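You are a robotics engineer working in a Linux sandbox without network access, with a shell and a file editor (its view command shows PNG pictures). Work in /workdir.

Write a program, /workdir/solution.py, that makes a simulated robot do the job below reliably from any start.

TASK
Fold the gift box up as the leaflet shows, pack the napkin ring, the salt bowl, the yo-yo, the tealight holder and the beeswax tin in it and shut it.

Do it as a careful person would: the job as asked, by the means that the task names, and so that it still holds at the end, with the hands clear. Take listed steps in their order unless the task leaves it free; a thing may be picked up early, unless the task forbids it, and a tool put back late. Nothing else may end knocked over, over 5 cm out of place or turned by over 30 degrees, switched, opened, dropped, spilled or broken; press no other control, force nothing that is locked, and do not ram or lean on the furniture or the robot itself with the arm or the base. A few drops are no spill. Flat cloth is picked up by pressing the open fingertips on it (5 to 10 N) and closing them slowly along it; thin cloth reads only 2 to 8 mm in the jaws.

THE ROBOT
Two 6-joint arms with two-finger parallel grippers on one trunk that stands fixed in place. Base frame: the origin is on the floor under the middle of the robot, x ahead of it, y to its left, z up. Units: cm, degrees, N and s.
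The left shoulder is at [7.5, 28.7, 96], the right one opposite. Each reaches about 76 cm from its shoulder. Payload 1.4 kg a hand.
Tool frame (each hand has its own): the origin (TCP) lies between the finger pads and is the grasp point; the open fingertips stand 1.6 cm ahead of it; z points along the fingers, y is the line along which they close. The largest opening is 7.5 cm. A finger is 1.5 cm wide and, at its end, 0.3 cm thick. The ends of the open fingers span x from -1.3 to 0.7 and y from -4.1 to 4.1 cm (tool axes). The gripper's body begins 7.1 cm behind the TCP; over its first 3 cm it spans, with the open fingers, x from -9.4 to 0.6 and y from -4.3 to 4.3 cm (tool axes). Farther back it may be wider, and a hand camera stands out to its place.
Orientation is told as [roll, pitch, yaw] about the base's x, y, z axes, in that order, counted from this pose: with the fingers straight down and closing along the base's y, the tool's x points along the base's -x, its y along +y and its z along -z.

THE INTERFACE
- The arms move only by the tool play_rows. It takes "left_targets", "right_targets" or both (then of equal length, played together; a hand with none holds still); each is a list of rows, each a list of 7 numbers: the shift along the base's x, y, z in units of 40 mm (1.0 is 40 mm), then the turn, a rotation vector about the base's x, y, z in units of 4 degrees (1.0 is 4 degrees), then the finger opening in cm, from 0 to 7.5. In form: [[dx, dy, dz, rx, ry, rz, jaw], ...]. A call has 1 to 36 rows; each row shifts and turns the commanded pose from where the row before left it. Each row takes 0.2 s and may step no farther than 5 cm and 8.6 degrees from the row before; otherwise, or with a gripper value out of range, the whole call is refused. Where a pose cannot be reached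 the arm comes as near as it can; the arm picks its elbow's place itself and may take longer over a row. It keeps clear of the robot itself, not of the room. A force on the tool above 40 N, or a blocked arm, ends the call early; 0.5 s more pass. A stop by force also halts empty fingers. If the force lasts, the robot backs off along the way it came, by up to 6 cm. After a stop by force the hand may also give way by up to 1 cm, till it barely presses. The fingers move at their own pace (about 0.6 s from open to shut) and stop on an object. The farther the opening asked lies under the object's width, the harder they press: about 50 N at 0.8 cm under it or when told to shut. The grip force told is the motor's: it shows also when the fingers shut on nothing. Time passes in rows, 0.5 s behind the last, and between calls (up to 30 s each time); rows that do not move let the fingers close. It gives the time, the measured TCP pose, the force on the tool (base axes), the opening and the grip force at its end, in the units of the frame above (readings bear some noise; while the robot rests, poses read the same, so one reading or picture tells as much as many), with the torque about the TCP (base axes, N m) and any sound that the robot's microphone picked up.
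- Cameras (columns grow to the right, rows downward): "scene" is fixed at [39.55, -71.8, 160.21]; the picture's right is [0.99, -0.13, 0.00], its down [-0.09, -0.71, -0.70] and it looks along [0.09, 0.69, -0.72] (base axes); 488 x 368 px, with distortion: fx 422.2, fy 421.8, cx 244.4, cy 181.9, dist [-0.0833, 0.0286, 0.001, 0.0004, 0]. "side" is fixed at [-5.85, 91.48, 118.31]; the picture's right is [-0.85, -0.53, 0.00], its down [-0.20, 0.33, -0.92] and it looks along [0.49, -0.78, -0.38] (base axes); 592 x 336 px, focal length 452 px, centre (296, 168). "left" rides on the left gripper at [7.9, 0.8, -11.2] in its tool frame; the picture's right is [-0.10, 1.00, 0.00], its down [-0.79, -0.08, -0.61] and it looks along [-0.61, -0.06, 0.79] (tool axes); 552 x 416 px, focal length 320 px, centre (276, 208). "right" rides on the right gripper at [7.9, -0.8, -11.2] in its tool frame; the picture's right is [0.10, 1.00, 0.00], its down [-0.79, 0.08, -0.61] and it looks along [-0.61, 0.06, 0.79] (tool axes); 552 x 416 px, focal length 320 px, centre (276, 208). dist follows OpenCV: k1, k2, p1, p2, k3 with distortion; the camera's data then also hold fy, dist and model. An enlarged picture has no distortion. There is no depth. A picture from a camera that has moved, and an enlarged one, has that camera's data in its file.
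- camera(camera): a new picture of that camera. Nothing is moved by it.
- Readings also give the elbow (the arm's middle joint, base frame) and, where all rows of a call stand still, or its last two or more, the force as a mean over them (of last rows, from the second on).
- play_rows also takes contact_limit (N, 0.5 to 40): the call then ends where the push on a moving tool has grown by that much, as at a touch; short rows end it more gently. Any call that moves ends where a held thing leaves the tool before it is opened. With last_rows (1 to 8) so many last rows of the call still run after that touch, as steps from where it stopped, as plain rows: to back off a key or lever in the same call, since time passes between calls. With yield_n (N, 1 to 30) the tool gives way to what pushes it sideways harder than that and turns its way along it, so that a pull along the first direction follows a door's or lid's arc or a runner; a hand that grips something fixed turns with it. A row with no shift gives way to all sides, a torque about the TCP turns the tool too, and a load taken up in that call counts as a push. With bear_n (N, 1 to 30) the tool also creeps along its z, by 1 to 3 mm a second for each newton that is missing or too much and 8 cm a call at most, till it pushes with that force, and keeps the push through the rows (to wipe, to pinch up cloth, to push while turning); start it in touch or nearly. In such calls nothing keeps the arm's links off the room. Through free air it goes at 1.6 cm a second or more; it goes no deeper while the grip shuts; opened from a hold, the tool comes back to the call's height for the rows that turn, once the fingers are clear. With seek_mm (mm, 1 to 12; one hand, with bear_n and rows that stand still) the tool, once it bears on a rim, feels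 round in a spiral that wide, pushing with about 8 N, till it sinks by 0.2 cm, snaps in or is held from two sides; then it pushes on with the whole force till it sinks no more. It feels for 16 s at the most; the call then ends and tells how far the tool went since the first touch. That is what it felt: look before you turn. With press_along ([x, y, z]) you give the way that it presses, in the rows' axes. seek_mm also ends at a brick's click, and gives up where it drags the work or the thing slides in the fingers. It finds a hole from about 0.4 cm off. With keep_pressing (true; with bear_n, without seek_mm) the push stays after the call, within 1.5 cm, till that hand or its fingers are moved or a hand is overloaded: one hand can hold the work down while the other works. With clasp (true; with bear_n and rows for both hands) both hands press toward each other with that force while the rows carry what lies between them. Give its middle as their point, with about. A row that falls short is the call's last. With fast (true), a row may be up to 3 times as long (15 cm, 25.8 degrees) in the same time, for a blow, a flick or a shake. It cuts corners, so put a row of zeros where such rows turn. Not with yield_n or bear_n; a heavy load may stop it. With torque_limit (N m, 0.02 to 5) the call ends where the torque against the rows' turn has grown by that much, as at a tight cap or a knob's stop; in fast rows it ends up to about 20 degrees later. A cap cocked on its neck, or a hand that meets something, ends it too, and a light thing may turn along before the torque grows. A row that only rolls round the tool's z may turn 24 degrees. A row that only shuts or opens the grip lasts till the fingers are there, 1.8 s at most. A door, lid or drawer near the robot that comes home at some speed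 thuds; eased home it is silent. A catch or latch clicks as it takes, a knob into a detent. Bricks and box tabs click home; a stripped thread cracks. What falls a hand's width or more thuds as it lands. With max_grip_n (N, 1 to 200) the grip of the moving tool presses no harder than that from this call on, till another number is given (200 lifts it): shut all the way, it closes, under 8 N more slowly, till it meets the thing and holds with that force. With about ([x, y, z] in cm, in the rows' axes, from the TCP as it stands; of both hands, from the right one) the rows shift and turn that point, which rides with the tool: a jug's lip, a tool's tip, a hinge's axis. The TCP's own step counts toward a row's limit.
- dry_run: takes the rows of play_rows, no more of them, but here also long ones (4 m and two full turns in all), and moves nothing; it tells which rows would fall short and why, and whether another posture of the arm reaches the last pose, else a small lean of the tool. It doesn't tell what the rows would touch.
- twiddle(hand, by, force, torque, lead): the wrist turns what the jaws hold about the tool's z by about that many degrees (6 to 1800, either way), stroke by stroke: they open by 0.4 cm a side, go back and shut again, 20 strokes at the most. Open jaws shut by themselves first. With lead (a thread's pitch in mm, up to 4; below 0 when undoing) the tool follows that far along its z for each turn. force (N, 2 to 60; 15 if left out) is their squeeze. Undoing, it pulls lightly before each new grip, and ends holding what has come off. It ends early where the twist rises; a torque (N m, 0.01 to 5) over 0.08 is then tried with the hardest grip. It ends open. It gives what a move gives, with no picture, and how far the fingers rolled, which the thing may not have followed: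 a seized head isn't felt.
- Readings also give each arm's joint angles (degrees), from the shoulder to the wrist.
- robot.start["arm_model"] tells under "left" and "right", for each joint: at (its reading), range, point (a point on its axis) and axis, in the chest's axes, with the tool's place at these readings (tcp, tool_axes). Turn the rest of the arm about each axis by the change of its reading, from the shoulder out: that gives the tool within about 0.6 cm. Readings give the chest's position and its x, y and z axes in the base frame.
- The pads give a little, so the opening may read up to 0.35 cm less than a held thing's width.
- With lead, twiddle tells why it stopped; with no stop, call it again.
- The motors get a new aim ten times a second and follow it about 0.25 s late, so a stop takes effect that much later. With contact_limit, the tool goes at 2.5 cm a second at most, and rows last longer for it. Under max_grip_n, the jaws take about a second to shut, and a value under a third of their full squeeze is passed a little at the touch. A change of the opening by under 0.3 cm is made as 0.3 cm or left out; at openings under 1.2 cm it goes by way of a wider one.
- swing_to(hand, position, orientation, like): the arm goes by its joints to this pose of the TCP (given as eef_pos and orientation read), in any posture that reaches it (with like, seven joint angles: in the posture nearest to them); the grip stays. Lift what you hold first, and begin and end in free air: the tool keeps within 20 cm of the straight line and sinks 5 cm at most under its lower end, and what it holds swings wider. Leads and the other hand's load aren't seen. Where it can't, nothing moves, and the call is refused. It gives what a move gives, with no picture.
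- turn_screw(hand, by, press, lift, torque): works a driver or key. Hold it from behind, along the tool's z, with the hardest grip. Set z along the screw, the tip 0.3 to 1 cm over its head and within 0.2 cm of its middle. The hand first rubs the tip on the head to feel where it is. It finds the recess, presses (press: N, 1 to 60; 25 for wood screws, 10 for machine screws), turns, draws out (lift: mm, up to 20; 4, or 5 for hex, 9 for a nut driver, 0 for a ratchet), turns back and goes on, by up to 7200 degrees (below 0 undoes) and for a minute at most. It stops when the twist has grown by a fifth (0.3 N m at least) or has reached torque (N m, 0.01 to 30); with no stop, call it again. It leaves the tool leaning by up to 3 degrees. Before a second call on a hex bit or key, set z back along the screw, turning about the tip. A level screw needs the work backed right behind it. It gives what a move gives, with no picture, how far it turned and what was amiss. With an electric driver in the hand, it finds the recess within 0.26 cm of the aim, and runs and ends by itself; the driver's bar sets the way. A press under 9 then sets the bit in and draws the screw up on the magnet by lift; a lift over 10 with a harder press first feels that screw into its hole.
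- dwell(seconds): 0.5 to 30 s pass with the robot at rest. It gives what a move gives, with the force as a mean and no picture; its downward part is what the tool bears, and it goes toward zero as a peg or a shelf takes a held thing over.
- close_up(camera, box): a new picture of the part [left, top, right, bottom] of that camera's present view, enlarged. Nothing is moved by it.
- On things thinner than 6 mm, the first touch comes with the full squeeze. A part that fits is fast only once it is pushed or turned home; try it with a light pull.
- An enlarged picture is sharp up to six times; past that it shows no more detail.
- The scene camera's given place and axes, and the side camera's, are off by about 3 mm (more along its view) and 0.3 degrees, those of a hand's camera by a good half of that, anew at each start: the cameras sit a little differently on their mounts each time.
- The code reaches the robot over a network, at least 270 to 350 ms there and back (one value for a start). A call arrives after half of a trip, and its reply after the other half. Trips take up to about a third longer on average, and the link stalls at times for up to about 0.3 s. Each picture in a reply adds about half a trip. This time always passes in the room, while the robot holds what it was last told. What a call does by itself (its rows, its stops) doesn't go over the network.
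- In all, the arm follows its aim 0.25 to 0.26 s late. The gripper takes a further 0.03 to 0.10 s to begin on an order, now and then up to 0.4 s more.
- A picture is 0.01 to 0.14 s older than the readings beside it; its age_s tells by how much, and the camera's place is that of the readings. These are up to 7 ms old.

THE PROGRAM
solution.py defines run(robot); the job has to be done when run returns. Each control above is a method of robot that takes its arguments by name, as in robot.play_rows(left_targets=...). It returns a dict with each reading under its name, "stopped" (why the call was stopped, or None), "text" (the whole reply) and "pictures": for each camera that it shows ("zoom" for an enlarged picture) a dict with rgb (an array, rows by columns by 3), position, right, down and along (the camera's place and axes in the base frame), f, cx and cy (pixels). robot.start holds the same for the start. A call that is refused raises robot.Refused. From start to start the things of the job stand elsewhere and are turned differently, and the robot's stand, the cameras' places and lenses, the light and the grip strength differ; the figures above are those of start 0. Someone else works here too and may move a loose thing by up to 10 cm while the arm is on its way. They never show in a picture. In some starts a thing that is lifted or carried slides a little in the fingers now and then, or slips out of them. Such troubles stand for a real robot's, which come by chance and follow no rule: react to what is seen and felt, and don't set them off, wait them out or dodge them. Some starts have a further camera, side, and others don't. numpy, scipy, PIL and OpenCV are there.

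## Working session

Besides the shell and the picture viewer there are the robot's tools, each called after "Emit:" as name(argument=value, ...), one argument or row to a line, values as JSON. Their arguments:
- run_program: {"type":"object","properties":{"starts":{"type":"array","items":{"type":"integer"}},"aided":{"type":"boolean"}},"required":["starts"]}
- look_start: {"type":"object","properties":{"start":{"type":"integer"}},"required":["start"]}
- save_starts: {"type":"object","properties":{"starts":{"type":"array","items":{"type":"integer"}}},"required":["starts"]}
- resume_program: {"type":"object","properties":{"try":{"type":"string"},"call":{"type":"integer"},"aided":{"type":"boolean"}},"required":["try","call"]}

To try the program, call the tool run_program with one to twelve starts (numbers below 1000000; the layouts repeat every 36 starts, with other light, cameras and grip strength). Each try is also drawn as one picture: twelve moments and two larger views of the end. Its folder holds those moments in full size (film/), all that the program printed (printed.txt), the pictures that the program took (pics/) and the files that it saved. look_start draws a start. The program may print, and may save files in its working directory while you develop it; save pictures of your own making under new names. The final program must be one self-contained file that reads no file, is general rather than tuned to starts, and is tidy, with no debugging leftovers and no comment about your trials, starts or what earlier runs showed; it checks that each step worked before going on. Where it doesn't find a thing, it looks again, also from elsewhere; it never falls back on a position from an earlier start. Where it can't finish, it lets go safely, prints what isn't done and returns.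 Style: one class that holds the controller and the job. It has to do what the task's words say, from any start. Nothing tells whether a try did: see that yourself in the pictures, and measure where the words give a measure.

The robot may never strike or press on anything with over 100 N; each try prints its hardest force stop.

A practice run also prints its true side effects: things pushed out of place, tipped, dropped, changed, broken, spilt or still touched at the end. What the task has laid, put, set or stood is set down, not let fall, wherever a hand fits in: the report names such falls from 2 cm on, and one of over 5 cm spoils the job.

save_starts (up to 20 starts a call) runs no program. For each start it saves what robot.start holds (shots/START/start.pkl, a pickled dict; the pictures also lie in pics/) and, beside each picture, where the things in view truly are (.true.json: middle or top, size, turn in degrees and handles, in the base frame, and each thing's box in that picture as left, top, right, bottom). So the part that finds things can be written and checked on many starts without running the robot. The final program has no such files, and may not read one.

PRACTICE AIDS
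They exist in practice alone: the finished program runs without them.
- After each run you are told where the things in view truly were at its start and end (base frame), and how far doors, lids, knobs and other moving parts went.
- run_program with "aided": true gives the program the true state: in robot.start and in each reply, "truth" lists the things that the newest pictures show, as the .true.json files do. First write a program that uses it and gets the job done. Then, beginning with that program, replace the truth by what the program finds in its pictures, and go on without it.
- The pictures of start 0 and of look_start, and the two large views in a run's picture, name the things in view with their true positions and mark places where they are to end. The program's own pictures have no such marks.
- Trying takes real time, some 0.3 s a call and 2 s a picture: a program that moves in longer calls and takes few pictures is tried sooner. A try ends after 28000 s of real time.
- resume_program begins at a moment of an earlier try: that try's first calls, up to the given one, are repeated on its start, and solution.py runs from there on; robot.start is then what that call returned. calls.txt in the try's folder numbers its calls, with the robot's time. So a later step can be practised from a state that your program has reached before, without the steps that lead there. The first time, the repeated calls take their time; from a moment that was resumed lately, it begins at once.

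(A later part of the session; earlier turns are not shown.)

```bash
cd /workdir && cat src/2_pictures.py
```

```text
# ---------------------------------------------------------------------------------- pictures
# A view is a dict: rgb, the camera's pose and lens, clear (pixels that no arm hides) and card
# (how card-like each pixel is, 0 to 1).

CELL = 0.5                                   # the table is mapped on a grid of this pitch
GRID = np.stack(np.meshgrid(np.arange(0, 95, CELL), np.arange(-65, 95, CELL), indexing='ij'), -1)
ON_TABLE = (3, 3, 0.2, 0.4, 0.4, 8)          # how far the pose of a box that lies flat may be off
HAND_LENS = dict(rgb=np.zeros((416, 552)), f=320, centre=(276, 208))


def pixels(view, points):
    """Where points, given in the camera's own axes, lie in its picture."""
    return points[..., :2] / np.maximum(points[..., 2:], 1) * view['f'] + view['centre']


def sample(image, uv):
    return cv2.remap(image, uv.astype(np.float32), None, cv2.INTER_LINEAR)


def from_above(view, image, height=0.0):
    """An image laid onto the grid at this height over the table, and which cells it shows."""
    points = apply(inv(view['pose']), np.insert(GRID, 2, TABLE + height, -1))
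    uv = pixels(view, points)
    shown = (sample(view['clear'], uv) > 0.99) & (points[..., 2] > 1)
    return sample(image.astype(np.float32), uv), shown


def ground(view):
    """For each pixel, the x and y at which its ray meets the table's plane."""
    uv = np.dstack(np.indices(view['rgb'].shape[:2])[::-1])
    rays = np.insert((uv - view['centre']) / view['f'], 2, 1, -1) @ view['pose'][:3, :3].T
    return view['pose'][:2, 3] + rays[..., :2] * (TABLE - view['pose'][2, 3]) / np.minimum(rays[..., 2:], -0.01)


def draw(view, solids):
    """The silhouette of convex solids, each given by its corners in the camera's axes."""
    mask = np.zeros(view['rgb'].shape[:2], np.uint8)
    for corners in solids:
        hull = cv2.convexHull(np.round(pixels(view, corners) * 16).astype(np.int32))
        cv2.fillConvexPoly(mask, hull, 1, cv2.LINE_8, 4)
    return mask


def draw_box(view, poses):
    corners = apply((inv(view['pose']) @ poses)[CORNER_PANEL], CORNERS)
    return draw(view, [corners[CORNER_PANEL == k] for k in range(len(PANELS))])


def grown(mask, radius):
    disc = cv2.getStructuringElement(cv2.MORPH_ELLIPSE, (2 * radius + 1,) * 2)
    return cv2.dilate(mask.astype(np.uint8), disc) > 0


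def climb(score, x, steps, scales):
    """Pattern search: step each parameter up and down, ever more finely, while the score grows."""
    best = score(x)
    for scale in scales:
        better = True
        while better:
            better = False
            for i, way in itertools.product(np.flatnonzero(steps), (1, -1)):
                trial = x.copy()
                trial[i] += way * scale * steps[i]
                value = score(trial)
                if value > best:
                    best, x, better = value, trial, True
    return x


def match_outline(view, poses, reach):
    """Looks across the model's outline for the card's true edge, up to reach pixels away.

    Gives the edge points for which one was found (panel, place on the panel, normal in the picture,
    place found in the picture) and the panels of all that were looked for.
    """
    to_camera = (inv(view['pose']) @ poses)[EDGE_PANEL]
    low, high = EDGES[:, :3], EDGES[:, :3] + (0, 0, THICKNESS)
    uv_low, uv_high, ahead = (pixels(view, apply(to_camera, p))
                              for p in (low, high, low + 0.01 * EDGES[:, 3:]))
    normal = unit(ahead - uv_low) @ ((0, 1), (-1, 0))
    normal = np.vstack([normal, -normal])
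    both = np.tile(np.arange(len(EDGES)), 2)
    upper = ((uv_high - uv_low)[both] * normal).sum(1, keepdims=True) > 0
    local, uv = np.where(upper, high[both], low[both]), np.where(upper, uv_high[both], uv_low[both])

    def across(image, steps):
        return sample(image, uv[:, None] + np.asarray(steps)[:, None] * normal[:, None])

    covered = across(draw_box(view, poses).astype(np.float32), (-3, 2, 4, 7))
    outer = ((covered[:, 0] > 0.5) & (covered[:, 1:].max(1) < 0.3)
             & (across(view['clear'], (-reach - 2, 0, reach + 2)).min(1) > 0.99))
    steps = np.arange(-reach - 2.5, reach + 2.6, 0.5)
    colour, card = across(view['rgb'], steps), across(view['card'], steps)
    slope = norm(colour[:, 2:-6] - colour[:, 6:-2])
    fall, steps = card[:, :-8] - card[:, 8:], steps[4:-4]
    k = 1 + np.argmax((slope * fall * (1 - 0.4 * abs(steps) / reach))[:, 1:-1], 1)
    rows = np.arange(len(k))
    a, b, c = (slope[rows, k + i] for i in (-1, 0, 1))
    shift = steps[k] + 0.5 * np.clip(0.5 * (a - c) / np.minimum(a - 2 * b + c, -1e-6), -1, 1)
    found = outer & (fall[rows, k] > 0.3)
    panels = EDGE_PANEL[both]
    return [v[found] for v in (panels, local, normal, uv + shift[:, None] * normal)], panels[outer]


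def fit_box(views, box, folds, spread, free=()):
    """Fits the box's pose and the free folds to the card seen in the views.

    spread tells how far the pose may be off (shifts and turns); free maps a fold to its possible
    range. Gives the pose and its weights, the folds, the share of the outline that fits, and the
    panels whose outline doesn't.
    """
    free = dict(free)
    start = np.r_[np.zeros(6), [folds.get(name, 0) for name in free]]
    spread = np.r_[spread, np.full(len(free), 30)]
    steps = np.r_[1, 1, 0, 0, 0, 2.5, np.full(len(free), 5)]
    bounds = np.transpose([(-np.inf, np.inf)] * 6 + list(free.values())) + [[-7], [7]]
    weights = [(view['card'] - 0.5) * view['clear'] for view in views]

    def model(x):
        return box @ nudge(x) @ panel_poses({**folds, **dict(zip(free, x[6:]))})

    def cover(x):
        poses = model(x)
        inside = sum(w[draw_box(view, poses) > 0].sum() for view, w in zip(views, weights))
        return inside - 10 * np.sum(((x - start) / spread) ** 2)

    def misfit(x, matches, reach):
        poses, gaps = model(x), []
        for view, (panel, local, normal, uv) in zip(views, matches):
            points = apply((inv(view['pose']) @ poses)[panel], local)
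            gaps.append(((pixels(view, points) - uv) * normal).sum(1))
        gaps = np.concatenate(gaps) * 4 / reach
        return reach * np.r_[np.sign(gaps) * np.sqrt(np.log1p(gaps**2)) / 4, (x - start) / spread]

    def refine(x):
        x = np.clip(x, bounds[0] + 1, bounds[1] - 1)
        for reach in (10, 6, 3, 2):
            matches, sought = zip(*(match_outline(view, model(x), reach) for view in views))
            result = least_squares(misfit, x, bounds=bounds, x_scale='jac', max_nfev=15, args=(matches, reach))
            x = result.x
        fitting = np.concatenate([match[0] for match in matches])[abs(result.fun[:-len(x)]) < 1.2]
        fitting, sought = (np.bincount(v, minlength=len(PANELS)) for v in (fitting, np.concatenate(sought)))
        return SimpleNamespace(
            box=box @ nudge(x), folds=dict(zip(free, x[6:])), cover=cover(x),
            share=fitting.sum() / max(sought.sum(), 60),
            weight=np.linalg.cholesky((result.jac.T @ result.jac)[:6, :6] / max(fitting.sum(), 100)).T,
            amiss=[name for name, k in INDEX.items() if k and sought[k] > 3 * fitting[k] + 9])

    # A panel can throw nearly the same silhouette at two angles, so the runners-up are refined too.
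    best, rivals = climb(cover, start, steps * (np.arange(len(start)) < 6), (2, 1, 0.5)), []
    for i, (least, most) in enumerate(free.values(), 6):
        trials = np.array([np.r_[best[:i], angle, best[i + 1:]] for angle in np.arange(least, most + 1, 5)])
        scores = np.array([cover(x) for x in trials])
        best, *others = sorted(trials[scores == ndimage.maximum_filter(scores, 3)], key=cover, reverse=True)
        rivals += others[:1]
    fits = [refine(climb(cover, x, steps, (1, 0.5, 0.25))) for x in (best, *rivals)]
    if max(fit.share for fit in fits) < 0.85:
        fits.append(refine(np.r_[start[:6], best[6:]]))
    return max(fits, key=lambda fit: fit.share + fit.cover / 9000)


def table_and_card(view):
    """The colours of the table and of the card, from a view that shows both."""
    colours, shown = from_above(view, view['rgb'])
    colours = colours[shown & (abs(GRID - (45, 12)) < (15, 43)).all(-1)]
    if len(colours) < 500:
        return None
    table = np.median(colours[colours[:, 0] <= np.percentile(colours[:, 0], 15)], 0)
    warmth = colours[:, 0] - colours[:, 2] * table[0] / table[2]
    card = np.median(colours[warmth >= np.percentile(warmth, 90)], 0)
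    for _ in range(3):
        darker = norm(colours - table) < norm(colours - card)
        if darker.all() or not darker.any():
            return None
        table, card = np.median(colours[darker], 0), np.median(colours[~darker], 0)
    return (table, card) if card[0] - card[2] * table[0] / table[2] > 15 else None


def search_box(views, folds, yaws):
    """The place on the table, and the one of these turns, at which the box's plan best matches the card in the views."""
    plans = [from_above(view, view['card'] - 0.5, THICKNESS) for view in views]
    evidence = sum(card * shown for card, shown in plans) / np.maximum(sum(s for _, s in plans), 1)
    evidence = np.pad(cv2.blur(evidence.astype(np.float32), (3, 3))[::2, ::2], 42)
    corners, found = apply(panel_poses(folds)[CORNER_PANEL], CORNERS), []
    for yaw in yaws:
        cells = np.round(((corners @ rz(yaw).T)[:, 1::-1] / (2 * CELL) + 42) * 16).astype(np.int32)
        plan = np.zeros((85, 85), np.uint8)
        for k in range(len(PANELS)):
            cv2.fillConvexPoly(plan, cv2.convexHull(cells[CORNER_PANEL == k]), 1, cv2.LINE_8, 4)
        pattern = (2.0 * plan - grown(plan, 4)).astype(np.float32)
        _, score, _, (j, i) = cv2.minMaxLoc(cv2.matchTemplate(evidence, pattern, cv2.TM_CCORR))
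        found.append((score, *GRID[2 * i, 2 * j], yaw))
    return on_table(*max(found)[1:])


def not_table(view):
    """For each pixel, 0 to 1: how surely it is warmer or brighter than the table."""
    brightness = (view['rgb'][..., 0] - view['table'][0]) / (view['tan'][0] - view['table'][0])
    return np.maximum(view['card'], np.clip(4 * brightness - 2.1, 0, 1))


def table_edge(views, ignored, axis, least, most):
    """Where the table begins along x or y, within these limits.

    It is bluer than the floor beside it, and either brighter or darker, as the light falls.
    """
    contrast, count = 0, 20
    for view, mask in zip(views, ignored):
        _, green, blue = np.log((view['rgb'] + 1) / view['table']).transpose(2, 0, 1)
        cues = np.dstack([np.minimum(green - blue, 0.25) / 0.05, green / 0.3])
        plan, shown = from_above({**view, 'clear': view['clear'] * ~mask}, cues)
        plan = np.where(shown[..., None], plan, np.nan).swapaxes(0, axis)
        steps = np.clip(np.roll(plan, 1, 0) - np.roll(plan, -1, 0), -1, 1)
        tint, brightness = np.nansum(steps, 1).T
        contrast, count = contrast + tint + 0.6 * abs(brightness), count + np.isfinite(steps[..., 0]).sum(1)
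    places = np.unique(GRID[..., axis])
    return places[np.argmax(ndimage.gaussian_filter(contrast / count * (places > least) * (places < most), 1))]


def spot_things(view, ignored):
    """The places and looks of gift-sized things that stand on the table, outside ignored pixels."""
    things, shown = from_above(view, not_table(view) * ~ignored, 1.4)
    colours = from_above(view, view['rgb'], 1.4)[0]
    things = (things > 0.5) & shown
    green = np.diff(np.log((colours + 1) / view['table']), 2)[..., 0] < -0.2
    gaps = ndimage.label(~things)[0]
    depth = CELL * ndimage.distance_transform_edt(things | (np.bincount(gaps.ravel())[gaps] < 50))
    depth = ndimage.gaussian_filter(depth, 0.8) * (abs(GRID - (46, 5)) < (32, 60)).all(-1)
    found = []
    for i, j in np.argwhere((depth == ndimage.maximum_filter(depth, 11)) & (abs(depth - 2.4) < 1)):
        away = norm(GRID - GRID[i, j])
        around = abs(away - 5) < 0.7
        if shown[away < 2.4].all() and shown[away < 3.6].mean() > 0.85 and shown[around].mean() > 0.55:
            colour = np.log(colours[things & (away < 2.6)].mean(0) / view['table'])
            area = np.sum(things & (away < 3.2)) * CELL**2
            found.append((GRID[i, j], np.r_[-np.diff(colour), colour[1], area, (things | green)[around & shown].mean()]))
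    return found


def fit_gift(view, ignored, name, near):
    """The pose of a gift that stands near this place, from its silhouette."""
    weight = (not_table(view) - 0.5) * view['clear'] * ~ignored

    def cover(x):
        return weight[draw(view, [apply(inv(view['pose']) @ on_table(*x), GIFTS[name]['hull'])]) > 0].sum()

    square = 'square' in GIFTS[name]
    x = max((np.r_[near, yaw] for yaw in range(0, 90, 10 if square else 90)), key=cover)
    return on_table(*climb(cover, x, np.array((1, 1, 12 * square)), (0.5, 0.2, 0.07)))


def fit_rim(view, box, name, gifts):
    """The pose of a gift on the box's floor, from its rim; None if none shows.

    It is sought away from the other gifts, and a fainter rim will do where it is taken to be.
    """
    square, span = 'square' in GIFTS[name], np.arange(-7, 7.1, 0.25)
    x, y, yaw = np.array(list(itertools.product(span, span, range(0, 90, 10 if square else 90)))).T
    places = box @ pose(rz(yaw), np.stack([x, y, np.full_like(x, THICKNESS)], -1))
    rim = turned((1, 0))
    rim = rim / abs(rim).max(1, keepdims=True) if square else rim
    to_camera = (inv(view['pose']) @ places)[:, None]
    inner, outer = (sample(np.log(view['rgb'] + 10), pixels(view, apply(to_camera, rim * radius + (0, 0, 1.6))))
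                    for radius in GIFTS[name]['width'] / 2 + np.array((-0.2, 0.25)))
    score = np.percentile(norm(inner - outer), (15, 30, 45), axis=1).mean(0) / (0.65 if square else 0.31)
    for other, place in gifts.items():
        away = norm(places[:, :3, 3] - place[:3, 3])
        score += 0.45 * (away < 1) if other == name else -9 * (away < 3.5)
    return places[np.argmax(score)] if score.max() > 1.1 else None
```

```bash
cd /workdir && cat src/4_seeing.py
```

```text
    # -------------------------------------------------------------------------------- seeing

    def own_fingers(self, view, hand, width):
        """The pixels of a hand's camera that its own gripper hides."""
        solids = [[(x, y, -7) for x in (1.2, -10) for y in (-6, 6)] + [(-10, y, -16) for y in (-6, 6)]]
        for g in (1, -1):
            solids.append([(x, g * (width / 2 + y), z)
                           for z, back, thick in ((1.6, -0.7, 0.3), (-3, -4.5, 1.9), (-7, -9.4, 2.6))
                           for x in (0.6, back) for y in (0, thick)])
        return grown(draw(view, [apply(inv(MOUNT[hand]), solid) for solid in solids]), 11)

    def make_view(self, camera, picture):
        rgb, f = picture['rgb'], picture['f']
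        centre = np.array((picture['cx'], picture['cy'])) - 0.5
        if 'dist' in picture:
            lens, plain = (np.array([(f, 0, centre[0]), (0, fy, centre[1]), (0, 0, 1)])
                           for fy in (picture.get('fy', f), f))
            rgb = cv2.undistort(rgb, lens, np.array(picture['dist'], float), None, plain)
        view = dict(camera=camera, rgb=cv2.GaussianBlur(rgb.astype(np.float32), (0, 0), 0.7), f=f,
                    centre=centre, pose=pose(axes(picture['along'], picture['down']), picture['position']))
        blocks = apply(inv(view['pose']), BASE_PLATE)
        hidden = draw(view, blocks[blocks[..., 2].min(1) > 1])
        if camera in HANDS:
            view['angles'] = self.angles(camera)
            view['pose'] = true_camera(camera, view['angles'], self.error[camera])
            hidden[self.own_fingers(view, camera, self.opening(camera))] = 1
        for hand in set(HANDS) - {camera}:
            ends = capsules(hand, joints(hand, self.place_of(hand))[0], self.opening(hand))
            beads = apply(inv(view['pose']), np.linspace(*ends, 12)).reshape(-1, 3)
            for bead, radius in zip(beads, np.tile(RADIUS + 1.8, 12)):
                if bead[2] > 0.3 * norm(bead):
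                    cv2.circle(hidden, pixels(view, bead).astype(int), int(f * radius / bead[2]), 1, -1)
        view['clear'] = (hidden == 0).astype(np.float32)
        colours = self.colours.get(camera) or table_and_card(view)
        if colours:
            view['table'], view['tan'] = colours
            warmth = np.array((1, 0, -view['table'][0] / view['table'][2]), np.float32)
            view['card'] = np.clip(2.5 * (view['rgb'] @ warmth) / (view['tan'] @ warmth) - 0.4, 0, 1)
        return view

    def shot(self, camera):
        """A new view, taken once the soft arms have stopped swaying."""
        self.wait(1.2)
        return self.make_view(camera, self.robot.camera(camera=camera)['pictures'][camera])

    def viewpoints(self, hand, points, toward, distance, scatter=0.25):
        """Free postures that show the points from about this way and distance, and their merits."""
        random, count, middle = self.random, 5000, points.mean(0)
        way = unit(unit(toward) + random.normal(size=(count, 3)) * scatter)
        away = distance * random.uniform(0.75, 1.3, (count, 1))
        cameras = pose(axes(way, random.normal(size=(count, 3))) @ rx(random.uniform(-22, -8, count))
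                       @ ry(random.uniform(-15, 15, count)), middle - way * away)
        q, margin = joints(hand, cameras @ inv(MOUNT[hand]))
        kept = np.flatnonzero((margin > 9) & (abs(q[:, 4] - 90) < 60))[:250]
        if len(kept):
            gaps = self.clearance(hand, q[kept], self.aim[hand]['width'], self.obstacles())
            slack = self.motor_angles(hand, tool(hand, q[kept]))[1]
            kept = kept[(gaps > (3, 7, 3, 4)).all(1) & (slack > 4)]
        if not len(kept):
            if scatter > 0.9:
                raise RuntimeError(f'the {hand} hand finds no place to look from')
            return self.viewpoints(hand, points, toward, distance * 1.15, scatter + 0.2)
        clear = (~self.own_fingers(HAND_LENS, hand, self.aim[hand]['width'])).astype(np.float32)
        clear[:12] = clear[:, :12] = clear[:, -12:] = 0
        shown = sample(clear, pixels(HAND_LENS, apply(inv(cameras[kept])[:, None], points))) > 0.9
        other = OTHER[hand]
        a, b = capsules(other, self.angles(other), self.opening(other))
        eyes = cameras[kept, None, None, :3, 3]
        shown &= (segment_gap(eyes, points[:, None], a, b) > RADIUS + 1.5).all(-1)
        merit = shown.mean(1) - 0.6 * norm(way[kept] - unit(toward)) ** 2 - 0.2 * away[kept, 0] / distance
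        return q[kept], merit

    def view_of(self, hand, points, toward=(0, 0, -1), distance=35):
        """Goes to a good place near by from which to see the points, and takes a picture."""
        q, merit = self.viewpoints(hand, points, toward, distance)
        self.take_posture(hand, q[np.argmax(merit - abs(q - self.angles(hand)).max(1) / 600)])
        return self.shot(hand)

    def find_blank(self):
        """Finds the flat blank, roughly, in the pictures of all cameras."""
        for attempt in range(2):
            views = [self.shot(camera) for camera in self.robot.start['pictures']]
            views = [view for view in views if 'card' in view]
            box = search_box(views, {}, range(-180, 180, 3)) if views else None
            for view in sorted(views, key=lambda view: view['camera'] in HANDS):
                slack = 3 if view['camera'] in HANDS else 0.1
                fit = fit_box([view], box, {}, (3, 3, slack, slack, slack, 6))
                if fit.share > 0.6:
                    self.box = on_table(*fit.box[:2, 3], yaw_of(fit.box))
                    return
            for hand in HANDS:
                self.take_posture(hand, (15 + 15 * attempt, -5, 75, 78, 90, 0))
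        raise RuntimeError("the box's blank is nowhere to be seen")

    def solve_errors(self, sightings, first):
        """Fits both arms' calibration and the blank's place to the sightings; gives the misfit."""
        def split(x):
            return dict(zip(HANDS, USUAL_ERROR + ERROR_SPREAD * x[3:].reshape(2, -1)))

        def blank(x):
            return first @ pose(rz(x[2]), (x[0], x[1], 0))

        def misfit(x):
            gaps = []
            for hand, error in split(x).items():
                if sightings[hand]:
                    q, seen, weight = map(np.array, zip(*sightings[hand]))
                    off = offset(inv(true_camera(hand, q, error) @ seen) @ blank(x))
                    gaps.append(4 * (weight @ off[..., None]).ravel())
            return np.r_[np.concatenate(gaps), x]

        result = least_squares(misfit, np.zeros(3 + 2 * len(USUAL_ERROR)), method='lm', ftol=1e-3)
        self.error, self.box = split(result.x), blank(result.x)
        for hand in HANDS:
            self.aim[hand]['pose'] = true_tool(hand, self.posture[hand], self.error[hand])
        return norm(result.fun[:-len(result.x)].reshape(-1, 6)) / 4

    def calibrate(self):
        """Learns where the hands and the table's edge truly are, by looking at the blank from many postures."""
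        self.find_blank()
        sightings, first, views = {hand: [] for hand in HANDS}, self.box, []
        for hand in HANDS:
            self.park(OTHER[hand])
            self.move(hand, Key(width=0, squeeze=0))
            outline = apply(self.box, CORNERS[(CORNERS[:, 1] < 20) & (CORNERS[:, 2] == 0)][::2])
            q, merit = self.viewpoints(hand, outline, (0, 0, -1), 36, 0.45)
            q = q[np.argsort(-merit)[:max(len(q) * 2 // 3, 12)]]
            chosen = [0]
            while len(chosen) < 11:
                chosen.append(np.argmax(norm((q[:, None] - q[chosen]) * (1, 1, 1, 1, 1, 0.6)).min(1)))
            here = q[0]
            while chosen:
                chosen.sort(key=lambda i: abs(q[i] - here).max())
                here = q[chosen.pop(0)]
                self.take_posture(hand, here)
                view = self.shot(hand)
                if 'card' not in view:
                    continue
                views.append(view)
                fit = fit_box([view], self.box, {}, (8, 8, 8, 15, 15, 15))
                if fit.share > 0.6:
                    self.colours[hand] = view['table'], view['tan']
                    sightings[hand].append((view['angles'], inv(view['pose']) @ fit.box, fit.weight))
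                    misfits = self.solve_errors(sightings, first)[-len(sightings[hand]):]
                    if misfits.max() > 2.5 and len(misfits) > 3:
                        del sightings[hand][np.argmax(misfits)]
                        self.solve_errors(sightings, first)
            if len(sightings[hand]) < 8:
                raise RuntimeError(f"the {hand} hand's pictures of the blank don't agree")
        for view in views:
            view['pose'] = true_camera(view['camera'], view['angles'], self.error[view['camera']])
        self.edge = table_edge(views, map(self.box_pixels, views), 0, 13, 43)

    def box_pixels(self, view):
        return grown(draw_box(view, self.box @ panel_poses(self.folds)), 4)

    def known_pixels(self, view, gifts=()):
        """The pixels that show the box, these gifts, or what lies beyond the table."""
        hulls = [apply(inv(view['pose']) @ self.gifts[name], GIFTS[name]['hull']) for name in gifts]
        beyond = (ground(view) < (self.edge - 2, self.end)).any(-1)
        return self.box_pixels(view) | grown(draw(view, hulls), 2) | beyond

    def locate(self, view, name, near):
        return fit_gift(view, self.known_pixels(view, set(self.gifts) - {name}), name, near)

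    def scan(self, hand, xs, ys):
        """Views, one after the other, of what has not been seen yet of this part of the table."""
        unseen = np.array(list(itertools.product(range(*xs, 4), range(*ys, 4), [TABLE])))
        self.park(OTHER[hand])
        self.move(hand, Key(width=0, squeeze=0))
        while len(unseen) > 2:
            patch = max(norm(unseen[:, None] - unseen) < 21, key=sum)
            view = self.view_of(hand, unseen[patch], ((unseen[patch, 0].mean() - 30) / 45, 0, -1), 42)
            yield view
            clear = cv2.erode(view['clear'], np.ones((51, 51)), borderValue=0)
            seen = sample(clear, pixels(view, apply(inv(view['pose']), unseen[None])))[0] > 0.5
            unseen = unseen[~seen if seen.any() else ~patch]

    def identify(self, views, tolerance=3):
        """Picks the gifts that are not packed yet out of the views; tells whether all are there."""
        names, groups, sightings = [name for name in GIFTS if name not in self.packed], [], []
        for view in views:
            for xy, looks in spot_things(view, self.known_pixels(view)):
                group = next((g for g in groups if norm(g[0][0] - xy) < 3), None)
                if group is None:
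                    groups.append(group := [])
                group.append((xy, looks, view))
        misfit = np.array([[np.percentile([unlikeness(g[1], name) for g in group], 30)
                            for group in groups] for name in names])
        self.gifts = {name: place for name, place in self.gifts.items() if name in self.packed}
        for i, j in zip(*linear_sum_assignment(np.minimum(misfit, tolerance + 1) + [1 / len(g) for g in groups])):
            if misfit[i, j] < tolerance:
                xy, _, view = min(groups[j], key=lambda g: norm(g[2]['pose'][:2, 3] - g[0]))
                self.gifts[names[i]] = on_table(*xy)
                sightings.append((view, names[i], xy))
        for view, name, xy in sightings[::-1]:
            self.gifts[name] = self.locate(view, name, xy)
        return len(self.gifts) == len(GIFTS)

    def find_gifts(self):
        """Looks the table over, and then the box's floor, until all the gifts are found."""
        views = []
        for part in (('right', (20, 73), (-42, 15)), ('left', (18, 75), (-2, 50)),
                     ('right', (18, 71), (-52, 5))):
            for view in self.scan(*part):
                views.append(view)
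                if self.identify(views):
                    return
        self.find_inside([name for name in GIFTS if name not in self.gifts])
        if len(self.gifts) < len(GIFTS) and not self.identify(views, 4.5):
            raise RuntimeError('not found: ' + ', '.join(set(GIFTS) - set(self.gifts)))

    def find_inside(self, names):
        """Measures the box's place, looks for these gifts on its floor, and forgets those that aren't there."""
        self.park('left')
        self.move('right', Key(width=0, squeeze=0))
        for _ in range(2):
            was, view = self.box, self.view_of('right', apply(self.box, turned((4, 0), (9, 0), (13, WALL))))
            if not self.believe(self.measure(view, was, {}), 0.8):
                self.look('right')
            if norm((self.box - was)[:3, 3]) < 3:
                break
        for name in names:
            outside = name in self.gifts and not self.inside(name)
            self.gifts[name] = fit_rim(view, self.box, name, self.gifts)
            if outside or self.gifts[name] is None:
                del self.gifts[name]

    def in_box(self, name):
        """A gift's place in the box's frame."""
        return (inv(self.box) @ self.gifts[name])[:2, 3]

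    def inside(self, name):
        return abs(self.in_box(name)).max() < 8

    def survey(self):
        """Finds the gifts, the bare table, and the leaflet and the wall behind the work."""
        views = [*self.scan('right', (20, 73), (-42, 15)), *self.scan('left', (46, 75), (14, 59))]
        self.end = table_edge(views, map(self.box_pixels, views), 1, -58, -27)
        if not self.identify(views):
            self.find_gifts()
        plans = [from_above(view, not_table(view) * ~self.box_pixels(view)) for view in views]
        seen = sum(shown for _, shown in plans)
        taken = sum(things * shown for things, shown in plans) > 0.6 * seen
        for place in self.gifts.values():
            taken[norm(GRID - place[:2, 3]) < 5.5] = False
        self.bare = (seen > 0) & ~taken & (GRID > (self.edge, self.end)).all(-1)
        behind = ndimage.binary_opening(ndimage.binary_closing(taken, iterations=2), iterations=3)
        behind = behind & (GRID[..., 0] > 42) | (GRID[..., 0] > 90)
        foot = [GRID[np.argmax(behind[:, j]), j] for j in range(0, GRID.shape[1], 4)]
        self.backdrop = np.array([(x + 0.3 * up, y, TABLE + up)
                                  for x, y in foot if -30 < y < 64 for up in range(0, 31, 3)])

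    def look(self, hand, free=(), of=('floor', 'left side', 'right side', 'front', 'back'),
             toward=(0, 0, -1), distance=36):
        """Measures the box's place, and the free folds within their ranges, with one hand's camera."""
        shown = np.isin(CORNER_PANEL, [INDEX[name] for name in (*of, *free)])
        points = apply(self.box @ panel_poses(self.folds)[CORNER_PANEL], CORNERS)[shown][::2]
        fits = []
        for attempt, enough in enumerate((0.8, 0.7, 0.6)):
            view = self.view_of(hand, points, self.box[:3, :3] @ toward, distance + 7 * attempt)
            fits.append(self.measure(view, self.box, free))
            if fits[-1].share < 0.8 and self.level():
                elsewhere = search_box([view], self.folds, yaw_of(self.box) + np.arange(-39, 40, 3))
                fits.append(self.measure(view, elsewhere, free))
            if self.believe(max(fits, key=lambda fit: fit.share), enough):
                return
        raise RuntimeError("the box doesn't look as it should")

    def look_among(self, hand, shapes, toward=(0, 0.1, -1)):
        """Finds out which of these sets of folds the box has, and measures its place."""
        view = self.view_of(hand, apply(self.box, turned((15, 0), (10, 8))), self.box[:3, :3] @ toward, 38)
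        self.folds.update(max(shapes, key=lambda s: fit_box([view], self.box, {**self.folds, **s}, ON_TABLE).cover))
        if not self.believe(self.measure(view, self.box, {}), 0.8):
            self.look(hand)

    def level(self):
        return self.box[2, 2] > cos(3)

    def measure(self, view, box, free):
        """Fits the box to a view, leaving out the gifts, and freeing the folds that seem amiss."""
        gifts = [apply(inv(view['pose']) @ place, turned((3.6, 0), (3.6, 2.4))) for place in self.gifts.values()]
        view = {**view, 'clear': view['clear'] * (draw(view, gifts) == 0)}
        spread = ON_TABLE if self.level() else (2, 2, 1.5, 5, 5, 6)
        fit = fit_box([view], box, self.folds, spread, free)
        doubted = {name: (0, 100) for name in fit.amiss if name in self.folds and 'ear' not in name}
        if doubted:
            other = fit_box([view], fit.box, self.folds, spread, {**dict(free), **doubted})
            fit = other if other.share > fit.share + 0.05 else fit
        return fit

    def believe(self, fit, enough):
        """Takes a fit over if enough of its outline matches; tells whether it does."""
        if fit.share > enough:
            box = on_table(*fit.box[:2, 3], yaw_of(fit.box)) if self.level() else fit.box
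            self.gifts.update({name: box @ inv(self.box) @ self.gifts[name] for name in self.packed})
            self.frame = self.box = box
            self.folds.update(fit.folds)
        return fit.share > enough
```

View /workdir/runs/125_start4038/film.png

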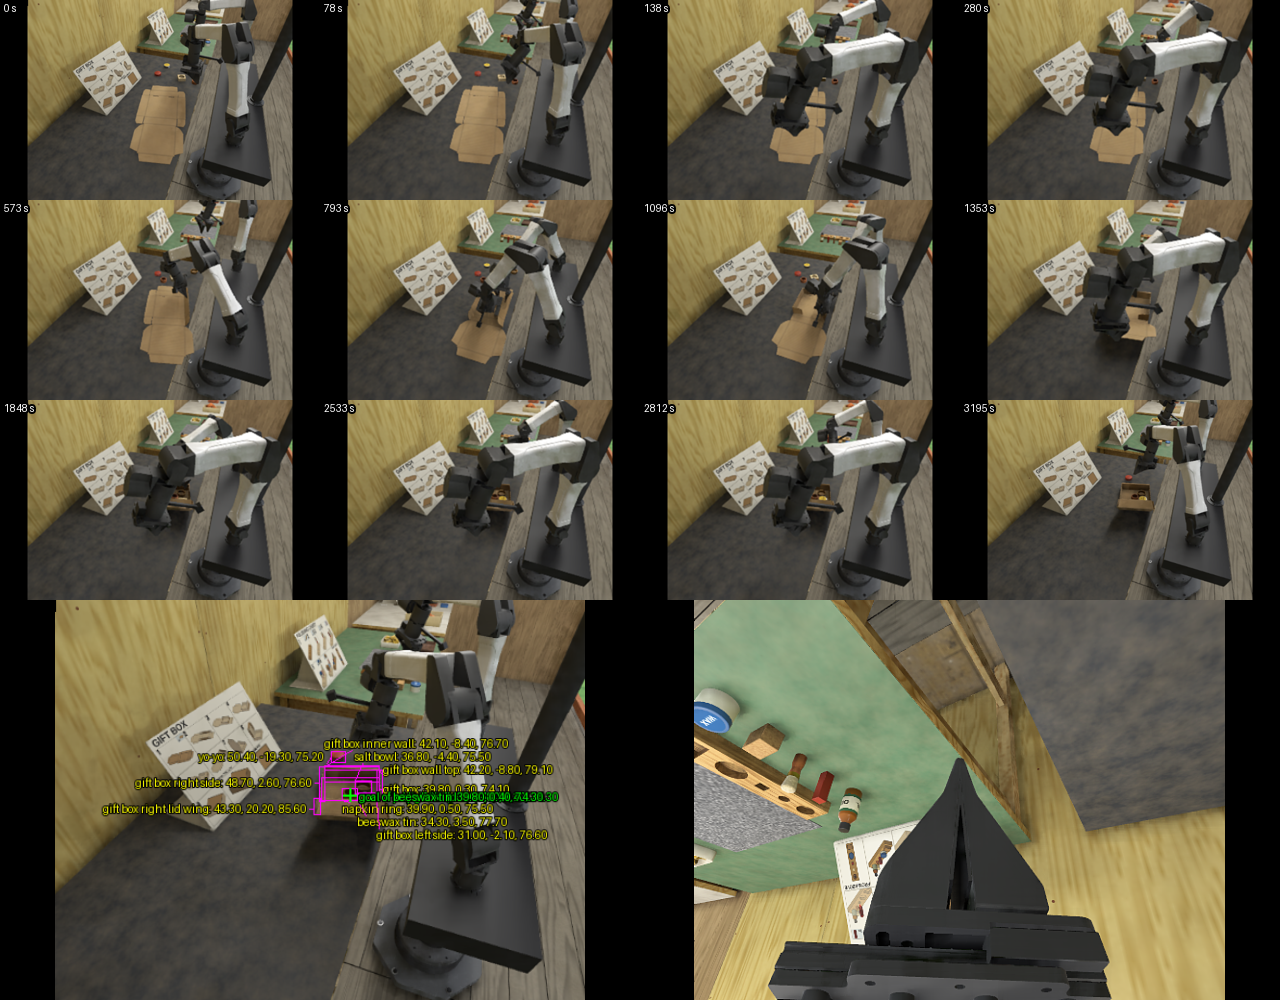

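```bash
cd /workdir && cat src/7_lid.py | sed -n '/def pack/,$p' | head -120; grep -n "def pack" -B40 src/*.py | grep -v "^--" | head -80; sed -n '/^GIFTS/,/^$/p' src/1_geometry.py; sed -n 335,373p src/1_geometry.py; cat mont.py
```

```text
    def pack(self):
        """Sets the gifts on the tray's floor: the ring in the middle and the others round it."""
        tries, arrived = dict.fromkeys(GIFTS, 0), []
        for _ in range(18):
            self.check_packing(arrived)
            if len(self.gifts) < len(GIFTS):
                self.find_gifts()
            way = next(self.ways_to_pack(sorted(GIFTS, key=lambda name: tries[name] // 3)), None)
            if way:
                tries[way[1]] += 1
                arrived = [way[1]] if self.transfer(*way) else []
            elif all(map(self.inside, GIFTS)):
                return
            else:
                self.find_gifts()
                raise RuntimeError('a gift is out of reach')
        raise RuntimeError('the gifts keep slipping')

    def check_packing(self, arrived):
        """Looks whether the gifts lie where they were set down; those that don't are to be packed anew."""
        meant = {name: self.in_box(name) for name in GIFTS if name in (*self.packed, *arrived)}
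        self.find_inside(meant)
        self.packed = {name for name, xy in meant.items()
                       if name in self.gifts and abs(self.in_box(name) - xy).max() < 1.4}

    def ways_to_pack(self, names):
        taken = [self.in_box(name) for name in self.packed]
        for hand, name in itertools.product(HANDS[::-1], names):
            if name not in self.packed:
                places = [(0, 0.25)] if name == 'napkin ring' else itertools.product((-4.6, 4.6), (4.6, -4.1))
                for x, y in places:
                    if all(norm(other - (x, y)) > 4 for other in taken):
                        turns = np.arange(0, 360, 90 if 'square' in GIFTS[name] else 15)
                        choice = self.plan_grasp(hand, name, self.box @ pose(rz(turns), (x, y, THICKNESS)))
                        if choice:
                            yield hand, name, *choice

    @staticmethod
    def tuck_key(y, z, inward=0, upward=0):
        return Key(R=pointing(85, 55, 270), at=(0, y, z), push=(0, inward, upward), tip=(0, 0), width=0,
                   squeeze=0, speed=0.5)

    def swing_lid(self):
        """Pushes the lid over until its wings have entered the tray, which the right hand backs."""
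        back, lid = self.folds['back'], self.folds['lid']
        way = [(45, 12, 25), (58, 18, 35), (72, 22, 45), (85, 28, 45), (90, 40, 45), (90, 50, 45), (90, 60, 45)]
        way = [(max(b, back), max(l, lid), dip if lid < 25 else 45) for b, l, dip in way] + [(90, 70, 45)]
        self.travel('right', self.tuck_key(-15, 5))
        self.move('right', self.tuck_key(-13, 2.5), self.tuck_key(-10.3, 2.5))
        self.move('left', Key(width=0, squeeze=0))
        self.travel('left', self.lid_key(back, lid, way[0][2], 2.5))
        self.move('left', *[self.lid_key(*at, speed=1) for at in way], hold=15)
        self.move('right', self.tuck_key(-13, 2.5), self.tuck_key(-15, 5))
        self.folds.update(back=90, lid=68)

    def leave_lid(self):
        """Takes the left hand back along the lid's arc, so that a lid that isn't home can follow it."""
        self.move('left', Key(push=(0, 0, 0)),
                  *[self.lid_key(90, lid, 45, 2) for lid in np.arange(min(self.folds['lid'], 85), 14, -10)])
        self.park('left')
        self.look_among('right', [dict(back=88, lid=92, flap=88), dict(back=88, lid=75, flap=70),
                                  *[dict(back=45, lid=lid, flap=62) for lid in (20, 38, 56)]], (0.5, 0.2, -1))

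    def tuck_flap(self):
        """Presses the flap in behind the front wall with one hand while the other brings the lid down."""
        _, y, z = apply(self.panel('flap'), (0, 36.97, 0))
        self.travel('right', self.tuck_key(y - 2.5, z - 0.8))
        way = ((70, 0, y, z - 0.9), (70, 0, -9.3, z - 1.2, 2), (70, 0, -7.6, 7, 4, 1), (74, 2, -7.5, 6, 4, 2),
               (77, 5, -7.6, 5.6, 4, 4), (80, 8, -8, 6, 3, 5), (82, 8, -8.7, 6.3, 3, 5))
        self.move_both({'left': [self.lid_key(90, at[0], 45, push=(0, 0, -at[1]), rows=4) for at in way],
                        'right': [self.tuck_key(*at[2:]) for at in way]}, hold=2)
        self.move('right', Key(push=(0, 0, 0), by=(0, -1, 0.5), rows=4), Key(by=(0, -6, 2)))
        self.move('left', self.lid_key(90, 89, 45, speed=0.3, push=(0, 0, -5)), hold=20)
        self.folds.update(back=88, lid=92, flap=88)

    def shut(self):
        """Swings the lid over, tucks the flap in and presses the lid home."""
        self.park('left')
        self.move('right', Key(width=0, squeeze=0))
        self.look('right', {'back': (25, 90), 'lid': (0, 70)}, toward=(0.5, 0, -1))
        astray = norm(offset(inv(station(*self.last_station())) @ self.box) / (3, 3, 1, 1, 1, 8)) > 1
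        if astray and self.folds['back'] + self.folds['lid'] < 115:
            self.bring_tray(*self.last_station(), 0)
            self.let_go('right')
            self.look('right')
        self.swing_lid()
        self.look('right', {'lid': (20, 80)}, toward=(0.3, 0.5, -1))
        if self.folds['lid'] > 58:
            self.tuck_flap()
        self.leave_lid()
        if self.folds['lid'] < 85:
            raise RuntimeError('the lid springs open')
src/7_lid.py-104-            self.folds[wing] = 84
src/7_lid.py-105-        raise RuntimeError(f'the {wing} springs back')
src/7_lid.py-106-
src/7_lid.py-107-    def fold_flap(self):
src/7_lid.py-108-        """Bends the flap well past the square."""
src/7_lid.py-109-        def bending():
src/7_lid.py-110-            return self.bend_keys('flap', axes((sin(40), -cos(40), 0), (0, 0, -1)), (3, 34.5, 0.15), (-2, 4.5, 0), 120)
src/7_lid.py-111-
src/7_lid.py-112-        self.bring_tray(*self.best_station(sum(bending(), [])[::3], (41, 43), (-6, -9), (0, 6), (0, 6, 12)))
src/7_lid.py-113-        for _ in range(3):
src/7_lid.py-114-            if self.look_at_lid('flap', (0.6, 0, -1)) > 60:
src/7_lid.py-115-                return
src/7_lid.py-116-            self.bend('flap', *bending())
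src/7_lid.py-117-            self.folds['flap'] = 70
src/7_lid.py-118-        raise RuntimeError('the flap springs back')
src/7_lid.py-119-
src/7_lid.py-120-    def lid_key(self, back, lid, dip, gap=0.1, tilt=0, **more):
src/7_lid.py-121-        """The shut fingers on the lid's outside."""
src/7_lid.py-122-        M = inv(station(0, 0, 0)) @ station(0, 0, 0, tilt) @ self.panel('lid', back=back, lid=lid)
src/7_lid.py-123-        return Key(R=pointing(-90, dip, 80), at=apply(M, (0, 27, -gap)), tip=(0, 0), width=0, squeeze=0, **more)
src/7_lid.py-124-
src/7_lid.py-125-    def crease_lid(self):
src/7_lid.py-126-        """Pushes the lid up and over for a while, so that it stays high enough to get behind it."""
src/7_lid.py-127-        tilt = max(55 - self.folds['back'], 12)
src/7_lid.py-128-        self.bring_tray(*self.last_station(), tilt)
src/7_lid.py-129-        self.frame = station(*self.last_station())
src/7_lid.py-130-        self.move('left', Key(width=0, squeeze=0))
src/7_lid.py-131-        self.travel('left', self.lid_key(self.folds['back'] - 1, 0, 25, 2.5, tilt))
src/7_lid.py-132-        way = ((55 - tilt, 0, 25, tilt), (44, 2, 25, 11), (54, 8, 30, 0), (63, 16, 40, 0), (72, 28, 45, 0), (80, 38, 45, 0))
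src/7_lid.py-133-        self.move_both({'left': [self.lid_key(*at, tilt=tilt) for *at, tilt in way],
src/7_lid.py-134-                        'right': [self.tray_key(inv(self.frame) @ station(*self.last_station(), at[3])) for at in way]})
src/7_lid.py-135-        self.box = self.frame
src/7_lid.py-136-        self.wait(10)
src/7_lid.py-137-        self.move('left', self.lid_key(72, 28, 45), self.lid_key(58, 22, 40), self.lid_key(40, 15, 25), Key(by=(0, 3, -1)))
src/7_lid.py-138-        self.folds.update(back=40, lid=9)
src/7_lid.py-139-        self.let_go('right')
src/7_lid.py-140-        self.park('left')
src/7_lid.py-141-
src/7_lid.py-142-    # ------------------------------------------------------------------------ packing and shutting
src/7_lid.py-143-
src/7_lid.py:144:    def pack(self):
GIFTS = {
    'napkin ring': dict(width=4.5, hull=turned((2.1, 0), (2.3, 1.2), (2.1, 2.4)),
                        looks=(0.39, 0.33, -0.04, 18, 0), vary=(0.08, 0.09, 0.25, 8, 0.16)),
    'tealight holder': dict(width=5.4, square=True,
                            hull=np.array(list(itertools.product((-2.7, 2.7), (-2.7, 2.7), (0, 2.4)))),
                            looks=(0.05, 0.17, 0.68, 30.5, 0), vary=(0.035, 0.07, 0.22, 3.5, 0.13)),
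    'salt bowl': dict(width=5.25, hull=turned((1.9, 0), (2.55, 1.2), (2.65, 2.3)),
                      looks=(0.21, 0.39, 0.15, 28, 0), vary=(0.04, 0.07, 0.22, 3.5, 0.16)),
    'yo-yo': dict(width=5.2, hull=turned((2.1, 0), (2.6, 0.4), (2.6, 2), (2.1, 2.4)),
                  looks=(0.72, 0.19, -0.09, 27, 0), vary=(0.12, 0.06, 0.2, 4, 0.2)),
    'beeswax tin': dict(width=5.0, hull=turned((2.45, 2)),
                        looks=(0.05, 0.55, 0.82, 20.3, 0), vary=(0.07, 0.28, 0.22, 3.5, 0.16))}

def on_table(x, y, yaw=0):
    return pose(rz(yaw), (x, y, TABLE))


def station(x, y, yaw, tilt=0):
    """The pose of the tray when it rests on its front edge, with that edge's middle at x, y."""
    return on_table(x, y, yaw) @ pose(rx(tilt)) @ pose(p=(0, 9.8, 0))


def box_points(box, folds):
    return apply(box @ panel_poses(folds)[FACE_PANEL], FACES)


# --------------------------------------------------------------------------------- the gifts

def turned(*profile):
    return np.array([(r * cos(a), r * sin(a), z) for r, z in profile for a in range(0, 360, 20)])


# For each gift, in the order of packing: its width, the hull of what shows against the table, its
# looks and how much they vary. Looks are the logs of red over green, of green over blue and of
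# green, all taken against the table's colour, the area covered, and how crowded the surroundings are.
GIFTS = {
    'napkin ring': dict(width=4.5, hull=turned((2.1, 0), (2.3, 1.2), (2.1, 2.4)),
                        looks=(0.39, 0.33, -0.04, 18, 0), vary=(0.08, 0.09, 0.25, 8, 0.16)),
    'tealight holder': dict(width=5.4, square=True,
                            hull=np.array(list(itertools.product((-2.7, 2.7), (-2.7, 2.7), (0, 2.4)))),
                            looks=(0.05, 0.17, 0.68, 30.5, 0), vary=(0.035, 0.07, 0.22, 3.5, 0.13)),
    'salt bowl': dict(width=5.25, hull=turned((1.9, 0), (2.55, 1.2), (2.65, 2.3)),
                      looks=(0.21, 0.39, 0.15, 28, 0), vary=(0.04, 0.07, 0.22, 3.5, 0.16)),
    'yo-yo': dict(width=5.2, hull=turned((2.1, 0), (2.6, 0.4), (2.6, 2), (2.1, 2.4)),
                  looks=(0.72, 0.19, -0.09, 27, 0), vary=(0.12, 0.06, 0.2, 4, 0.2)),
    'beeswax tin': dict(width=5.0, hull=turned((2.45, 2)),
                        looks=(0.05, 0.55, 0.82, 20.3, 0), vary=(0.07, 0.28, 0.22, 3.5, 0.16))}


def unlikeness(looks, name):
    """Under about 3 where a thing of these looks may be this gift."""
    return norm((looks - GIFTS[name]['looks']) / GIFTS[name]['vary'])
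import cv2, numpy as np, sys
import json,os
def rd(f):
    i=cv2.imread(f); j=f[:-4]+'.json'
    if os.path.exists(j) and json.load(open(j))['down'][2]>0: i=i[::-1,::-1].copy()
    return i
def mont(files,out,cols=3,w=None):
    ims=[rd(f) if isinstance(f,str) else f for f in files]
    if w: ims=[cv2.resize(i,(w,int(i.shape[0]*w/i.shape[1])),interpolation=cv2.INTER_AREA) for i in ims]
    H=max(i.shape[0] for i in ims);W=max(i.shape[1] for i in ims)
    rows=(len(ims)+cols-1)//cols
    g=np.zeros((rows*H,cols*W,3),np.uint8)
    for k,i in enumerate(ims):
        i=i.copy()
        if isinstance(files[k],str): cv2.putText(i,files[k].split('/')[-1][:-4],(3,14),0,0.5,(0,255,255),1)
        g[k//cols*H:k//cols*H+i.shape[0],k%cols*W:k%cols*W+i.shape[1]]=i
    cv2.imwrite(out,g)
if __name__=='__main__':
    mont(sys.argv[3:],'pics/m.png',int(sys.argv[1]),int(sys.argv[2]) or None)
```

```bash
cd /workdir && awk 'NR>=500 && NR<=720' runs/125_start4038/calls.txt | cut -c1-170 | grep -v dwell | head -150
```

```text
500 1674.6 s play_rows
502 1676.9 s camera
503 1679.1 s play_rows
504 1682.2 s play_rows
506 1684.5 s camera
507 1685.7 s play_rows
508 1687.3 s play_rows
509 1688.8 s play_rows
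511 1691.1 s camera
512 1693.3 s play_rows
513 1696.5 s play_rows
514 1701.1 s play_rows
515 1704.3 s play_rows
516 1707.1 s play_rows
517 1710.4 s play_rows
518 1713.6 s play_rows
520 1715.9 s camera
521 1717.9 s play_rows
522 1721.2 s play_rows
524 1723.5 s camera
525 1724.6 s play_rows
526 1726.3 s play_rows
527 1727.7 s play_rows
529 1730.0 s camera
530 1732.2 s play_rows
531 1735.2 s play_rows
532 1737.5 s play_rows
533 1738.5 s play_rows
534 1742.3 s play_rows
535 1745.5 s play_rows
536 1749.1 s play_rows
537 1753.3 s play_rows
539 1755.6 s camera
540 1757.6 s play_rows
541 1761.2 s play_rows
543 1763.5 s camera
544 1768.1 s play_rows
545 1771.1 s play_rows
547 1773.5 s camera
548 1775.5 s play_rows
549 1778.3 s play_rows
551 1780.6 s camera
552 1781.8 s play_rows
553 1783.5 s play_rows
554 1785.0 s play_rows
556 1787.3 s camera
557 1789.4 s play_rows
558 1792.5 s play_rows
559 1797.7 s play_rows
560 1800.9 s play_rows
561 1803.9 s play_rows
562 1807.5 s play_rows
563 1812.1 s play_rows
565 1814.4 s camera
566 1817.6 s play_rows
567 1822.3 s play_rows
569 1824.5 s camera
570 1825.8 s play_rows
571 1827.4 s play_rows
572 1828.8 s play_rows
574 1831.1 s camera
575 1833.3 s play_rows
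576 1836.3 s play_rows
577 1841.9 s play_rows
578 1845.1 s play_rows
579 1848.0 s play_rows
580 1851.6 s play_rows
581 1854.9 s play_rows
583 1857.2 s camera
584 1859.4 s play_rows
585 1865.5 s play_rows
587 1867.8 s camera
588 1869.0 s play_rows
589 1870.6 s play_rows
590 1872.0 s play_rows
592 1874.3 s camera
593 1876.5 s play_rows
594 1879.7 s play_rows
595 1882.5 s play_rows
596 1883.5 s play_rows
597 1888.0 s play_rows
598 1891.2 s play_rows
599 1894.8 s play_rows
600 1898.0 s play_rows
602 1900.3 s camera
603 1902.5 s play_rows
604 1907.0 s play_rows
606 1909.3 s camera
607 1913.9 s play_rows
608 1918.9 s play_rows
610 1921.2 s camera
611 1924.3 s play_rows
613 1926.6 s camera
614 1929.8 s play_rows
616 1932.1 s camera
617 1933.3 s play_rows
618 1936.3 s play_rows
620 1938.6 s camera
621 1940.7 s play_rows
622 1948.0 s play_rows
624 1950.3 s camera
625 1951.5 s play_rows
626 1953.1 s play_rows
627 1954.5 s play_rows
629 1956.8 s camera
630 1959.0 s play_rows
631 1962.4 s play_rows
632 1965.4 s play_rows
633 1968.2 s play_rows
634 1974.4 s play_rows
636 1976.7 s camera
637 1978.1 s play_rows
638 1981.1 s play_rows
640 1983.5 s camera
641 1986.4 s play_rows
643 1988.7 s camera
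644 1991.2 s play_rows
646 1993.5 s camera
647 1997.2 s play_rows
649 1999.5 s camera
650 2003.5 s play_rows
652 2005.8 s camera
653 2011.0 s play_rows
655 2013.4 s camera
656 2018.1 s play_rows
658 2020.3 s camera
659 2023.4 s play_rows
661 2025.7 s camera
662 2029.0 s play_rows
664 2031.3 s camera
665 2037.3 s play_rows
666 2038.3 s play_rows
667 2043.4 s play_rows
668 2044.4 s play_rows
669 2052.6 s play_rows
670 2053.8 s play_rows
672 2056.1 s camera
673 2064.8 s play_rows
674 2066.4 s play_rows
676 2068.7 s camera
677 2077.4 s play_rows
679 2079.7 s camera
680 2082.5 s play_rows
682 2084.8 s camera
683 2088.1 s play_rows
685 2090.4 s camera
686 2093.2 s play_rows
688 2095.5 s camera
689 2101.4 s play_rows
691 2103.7 s camera
```

```bash
cd /workdir && P=runs/125_start4038/pics; python3 mont.py 4 400 $P/{502,520,539,543,565,583,602,606,610,613,616,620,624,629,636,640}_*.png
```

```text
[ WARN:0@0.014] global loadsave.cpp:275 findDecoder imread_('runs/125_start4038/pics/502_*.png'): can't open/read file: check file path/integrity
[ WARN:0@0.014] global loadsave.cpp:275 findDecoder imread_('runs/125_start4038/pics/520_*.png'): can't open/read file: check file path/integrity
[ WARN:0@0.014] global loadsave.cpp:275 findDecoder imread_('runs/125_start4038/pics/539_*.png'): can't open/read file: check file path/integrity
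[ WARN:0@0.014] global loadsave.cpp:275 findDecoder imread_('runs/125_start4038/pics/543_*.png'): can't open/read file: check file path/integrity
[ WARN:0@0.045] global loadsave.cpp:275 findDecoder imread_('runs/125_start4038/pics/606_*.png'): can't open/read file: check file path/integrity
[ WARN:0@0.045] global loadsave.cpp:275 findDecoder imread_('runs/125_start4038/pics/610_*.png'): can't open/read file: check file path/integrity
[ WARN:0@0.045] global loadsave.cpp:275 findDecoder imread_('runs/125_start4038/pics/613_*.png'): can't open/read file: check file path/integrity
[ WARN:0@0.045] global loadsave.cpp:275 findDecoder imread_('runs/125_start4038/pics/616_*.png'): can't open/read file: check file path/integrity
[ WARN:0@0.056] global loadsave.cpp:275 findDecoder imread_('runs/125_start4038/pics/624_*.png'): can't open/read file: check file path/integrity
[ WARN:0@0.065] global loadsave.cpp:275 findDecoder imread_('runs/125_start4038/pics/636_*.png'): can't open/read file: check file path/integrity
[ WARN:0@0.065] global loadsave.cpp:275 findDecoder imread_('runs/125_start4038/pics/640_*.png'): can't open/read file: check file path/integrity
Traceback (most recent call last):
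  File "/workdir/mont.py", line 19, in <module>
    mont(sys.argv[3:],'pics/m.png',int(sys.argv[1]),int(sys.argv[2]) or None)
    ~~~~^^^^^^^^^^^^^^^^^^^^^^^^^^^^^^^^^^^^^^^^^^^^^^^^^^^^^^^^^^^^^^^^^^^^^
  File "/workdir/mont.py", line 9, in mont
    if w: ims=[cv2.resize(i,(w,int(i.shape[0]*w/i.shape[1])),interpolation=cv2.INTER_AREA) for i in ims]
                                   ^^^^^^^
AttributeError: 'NoneType' object has no attribute 'shape'
```

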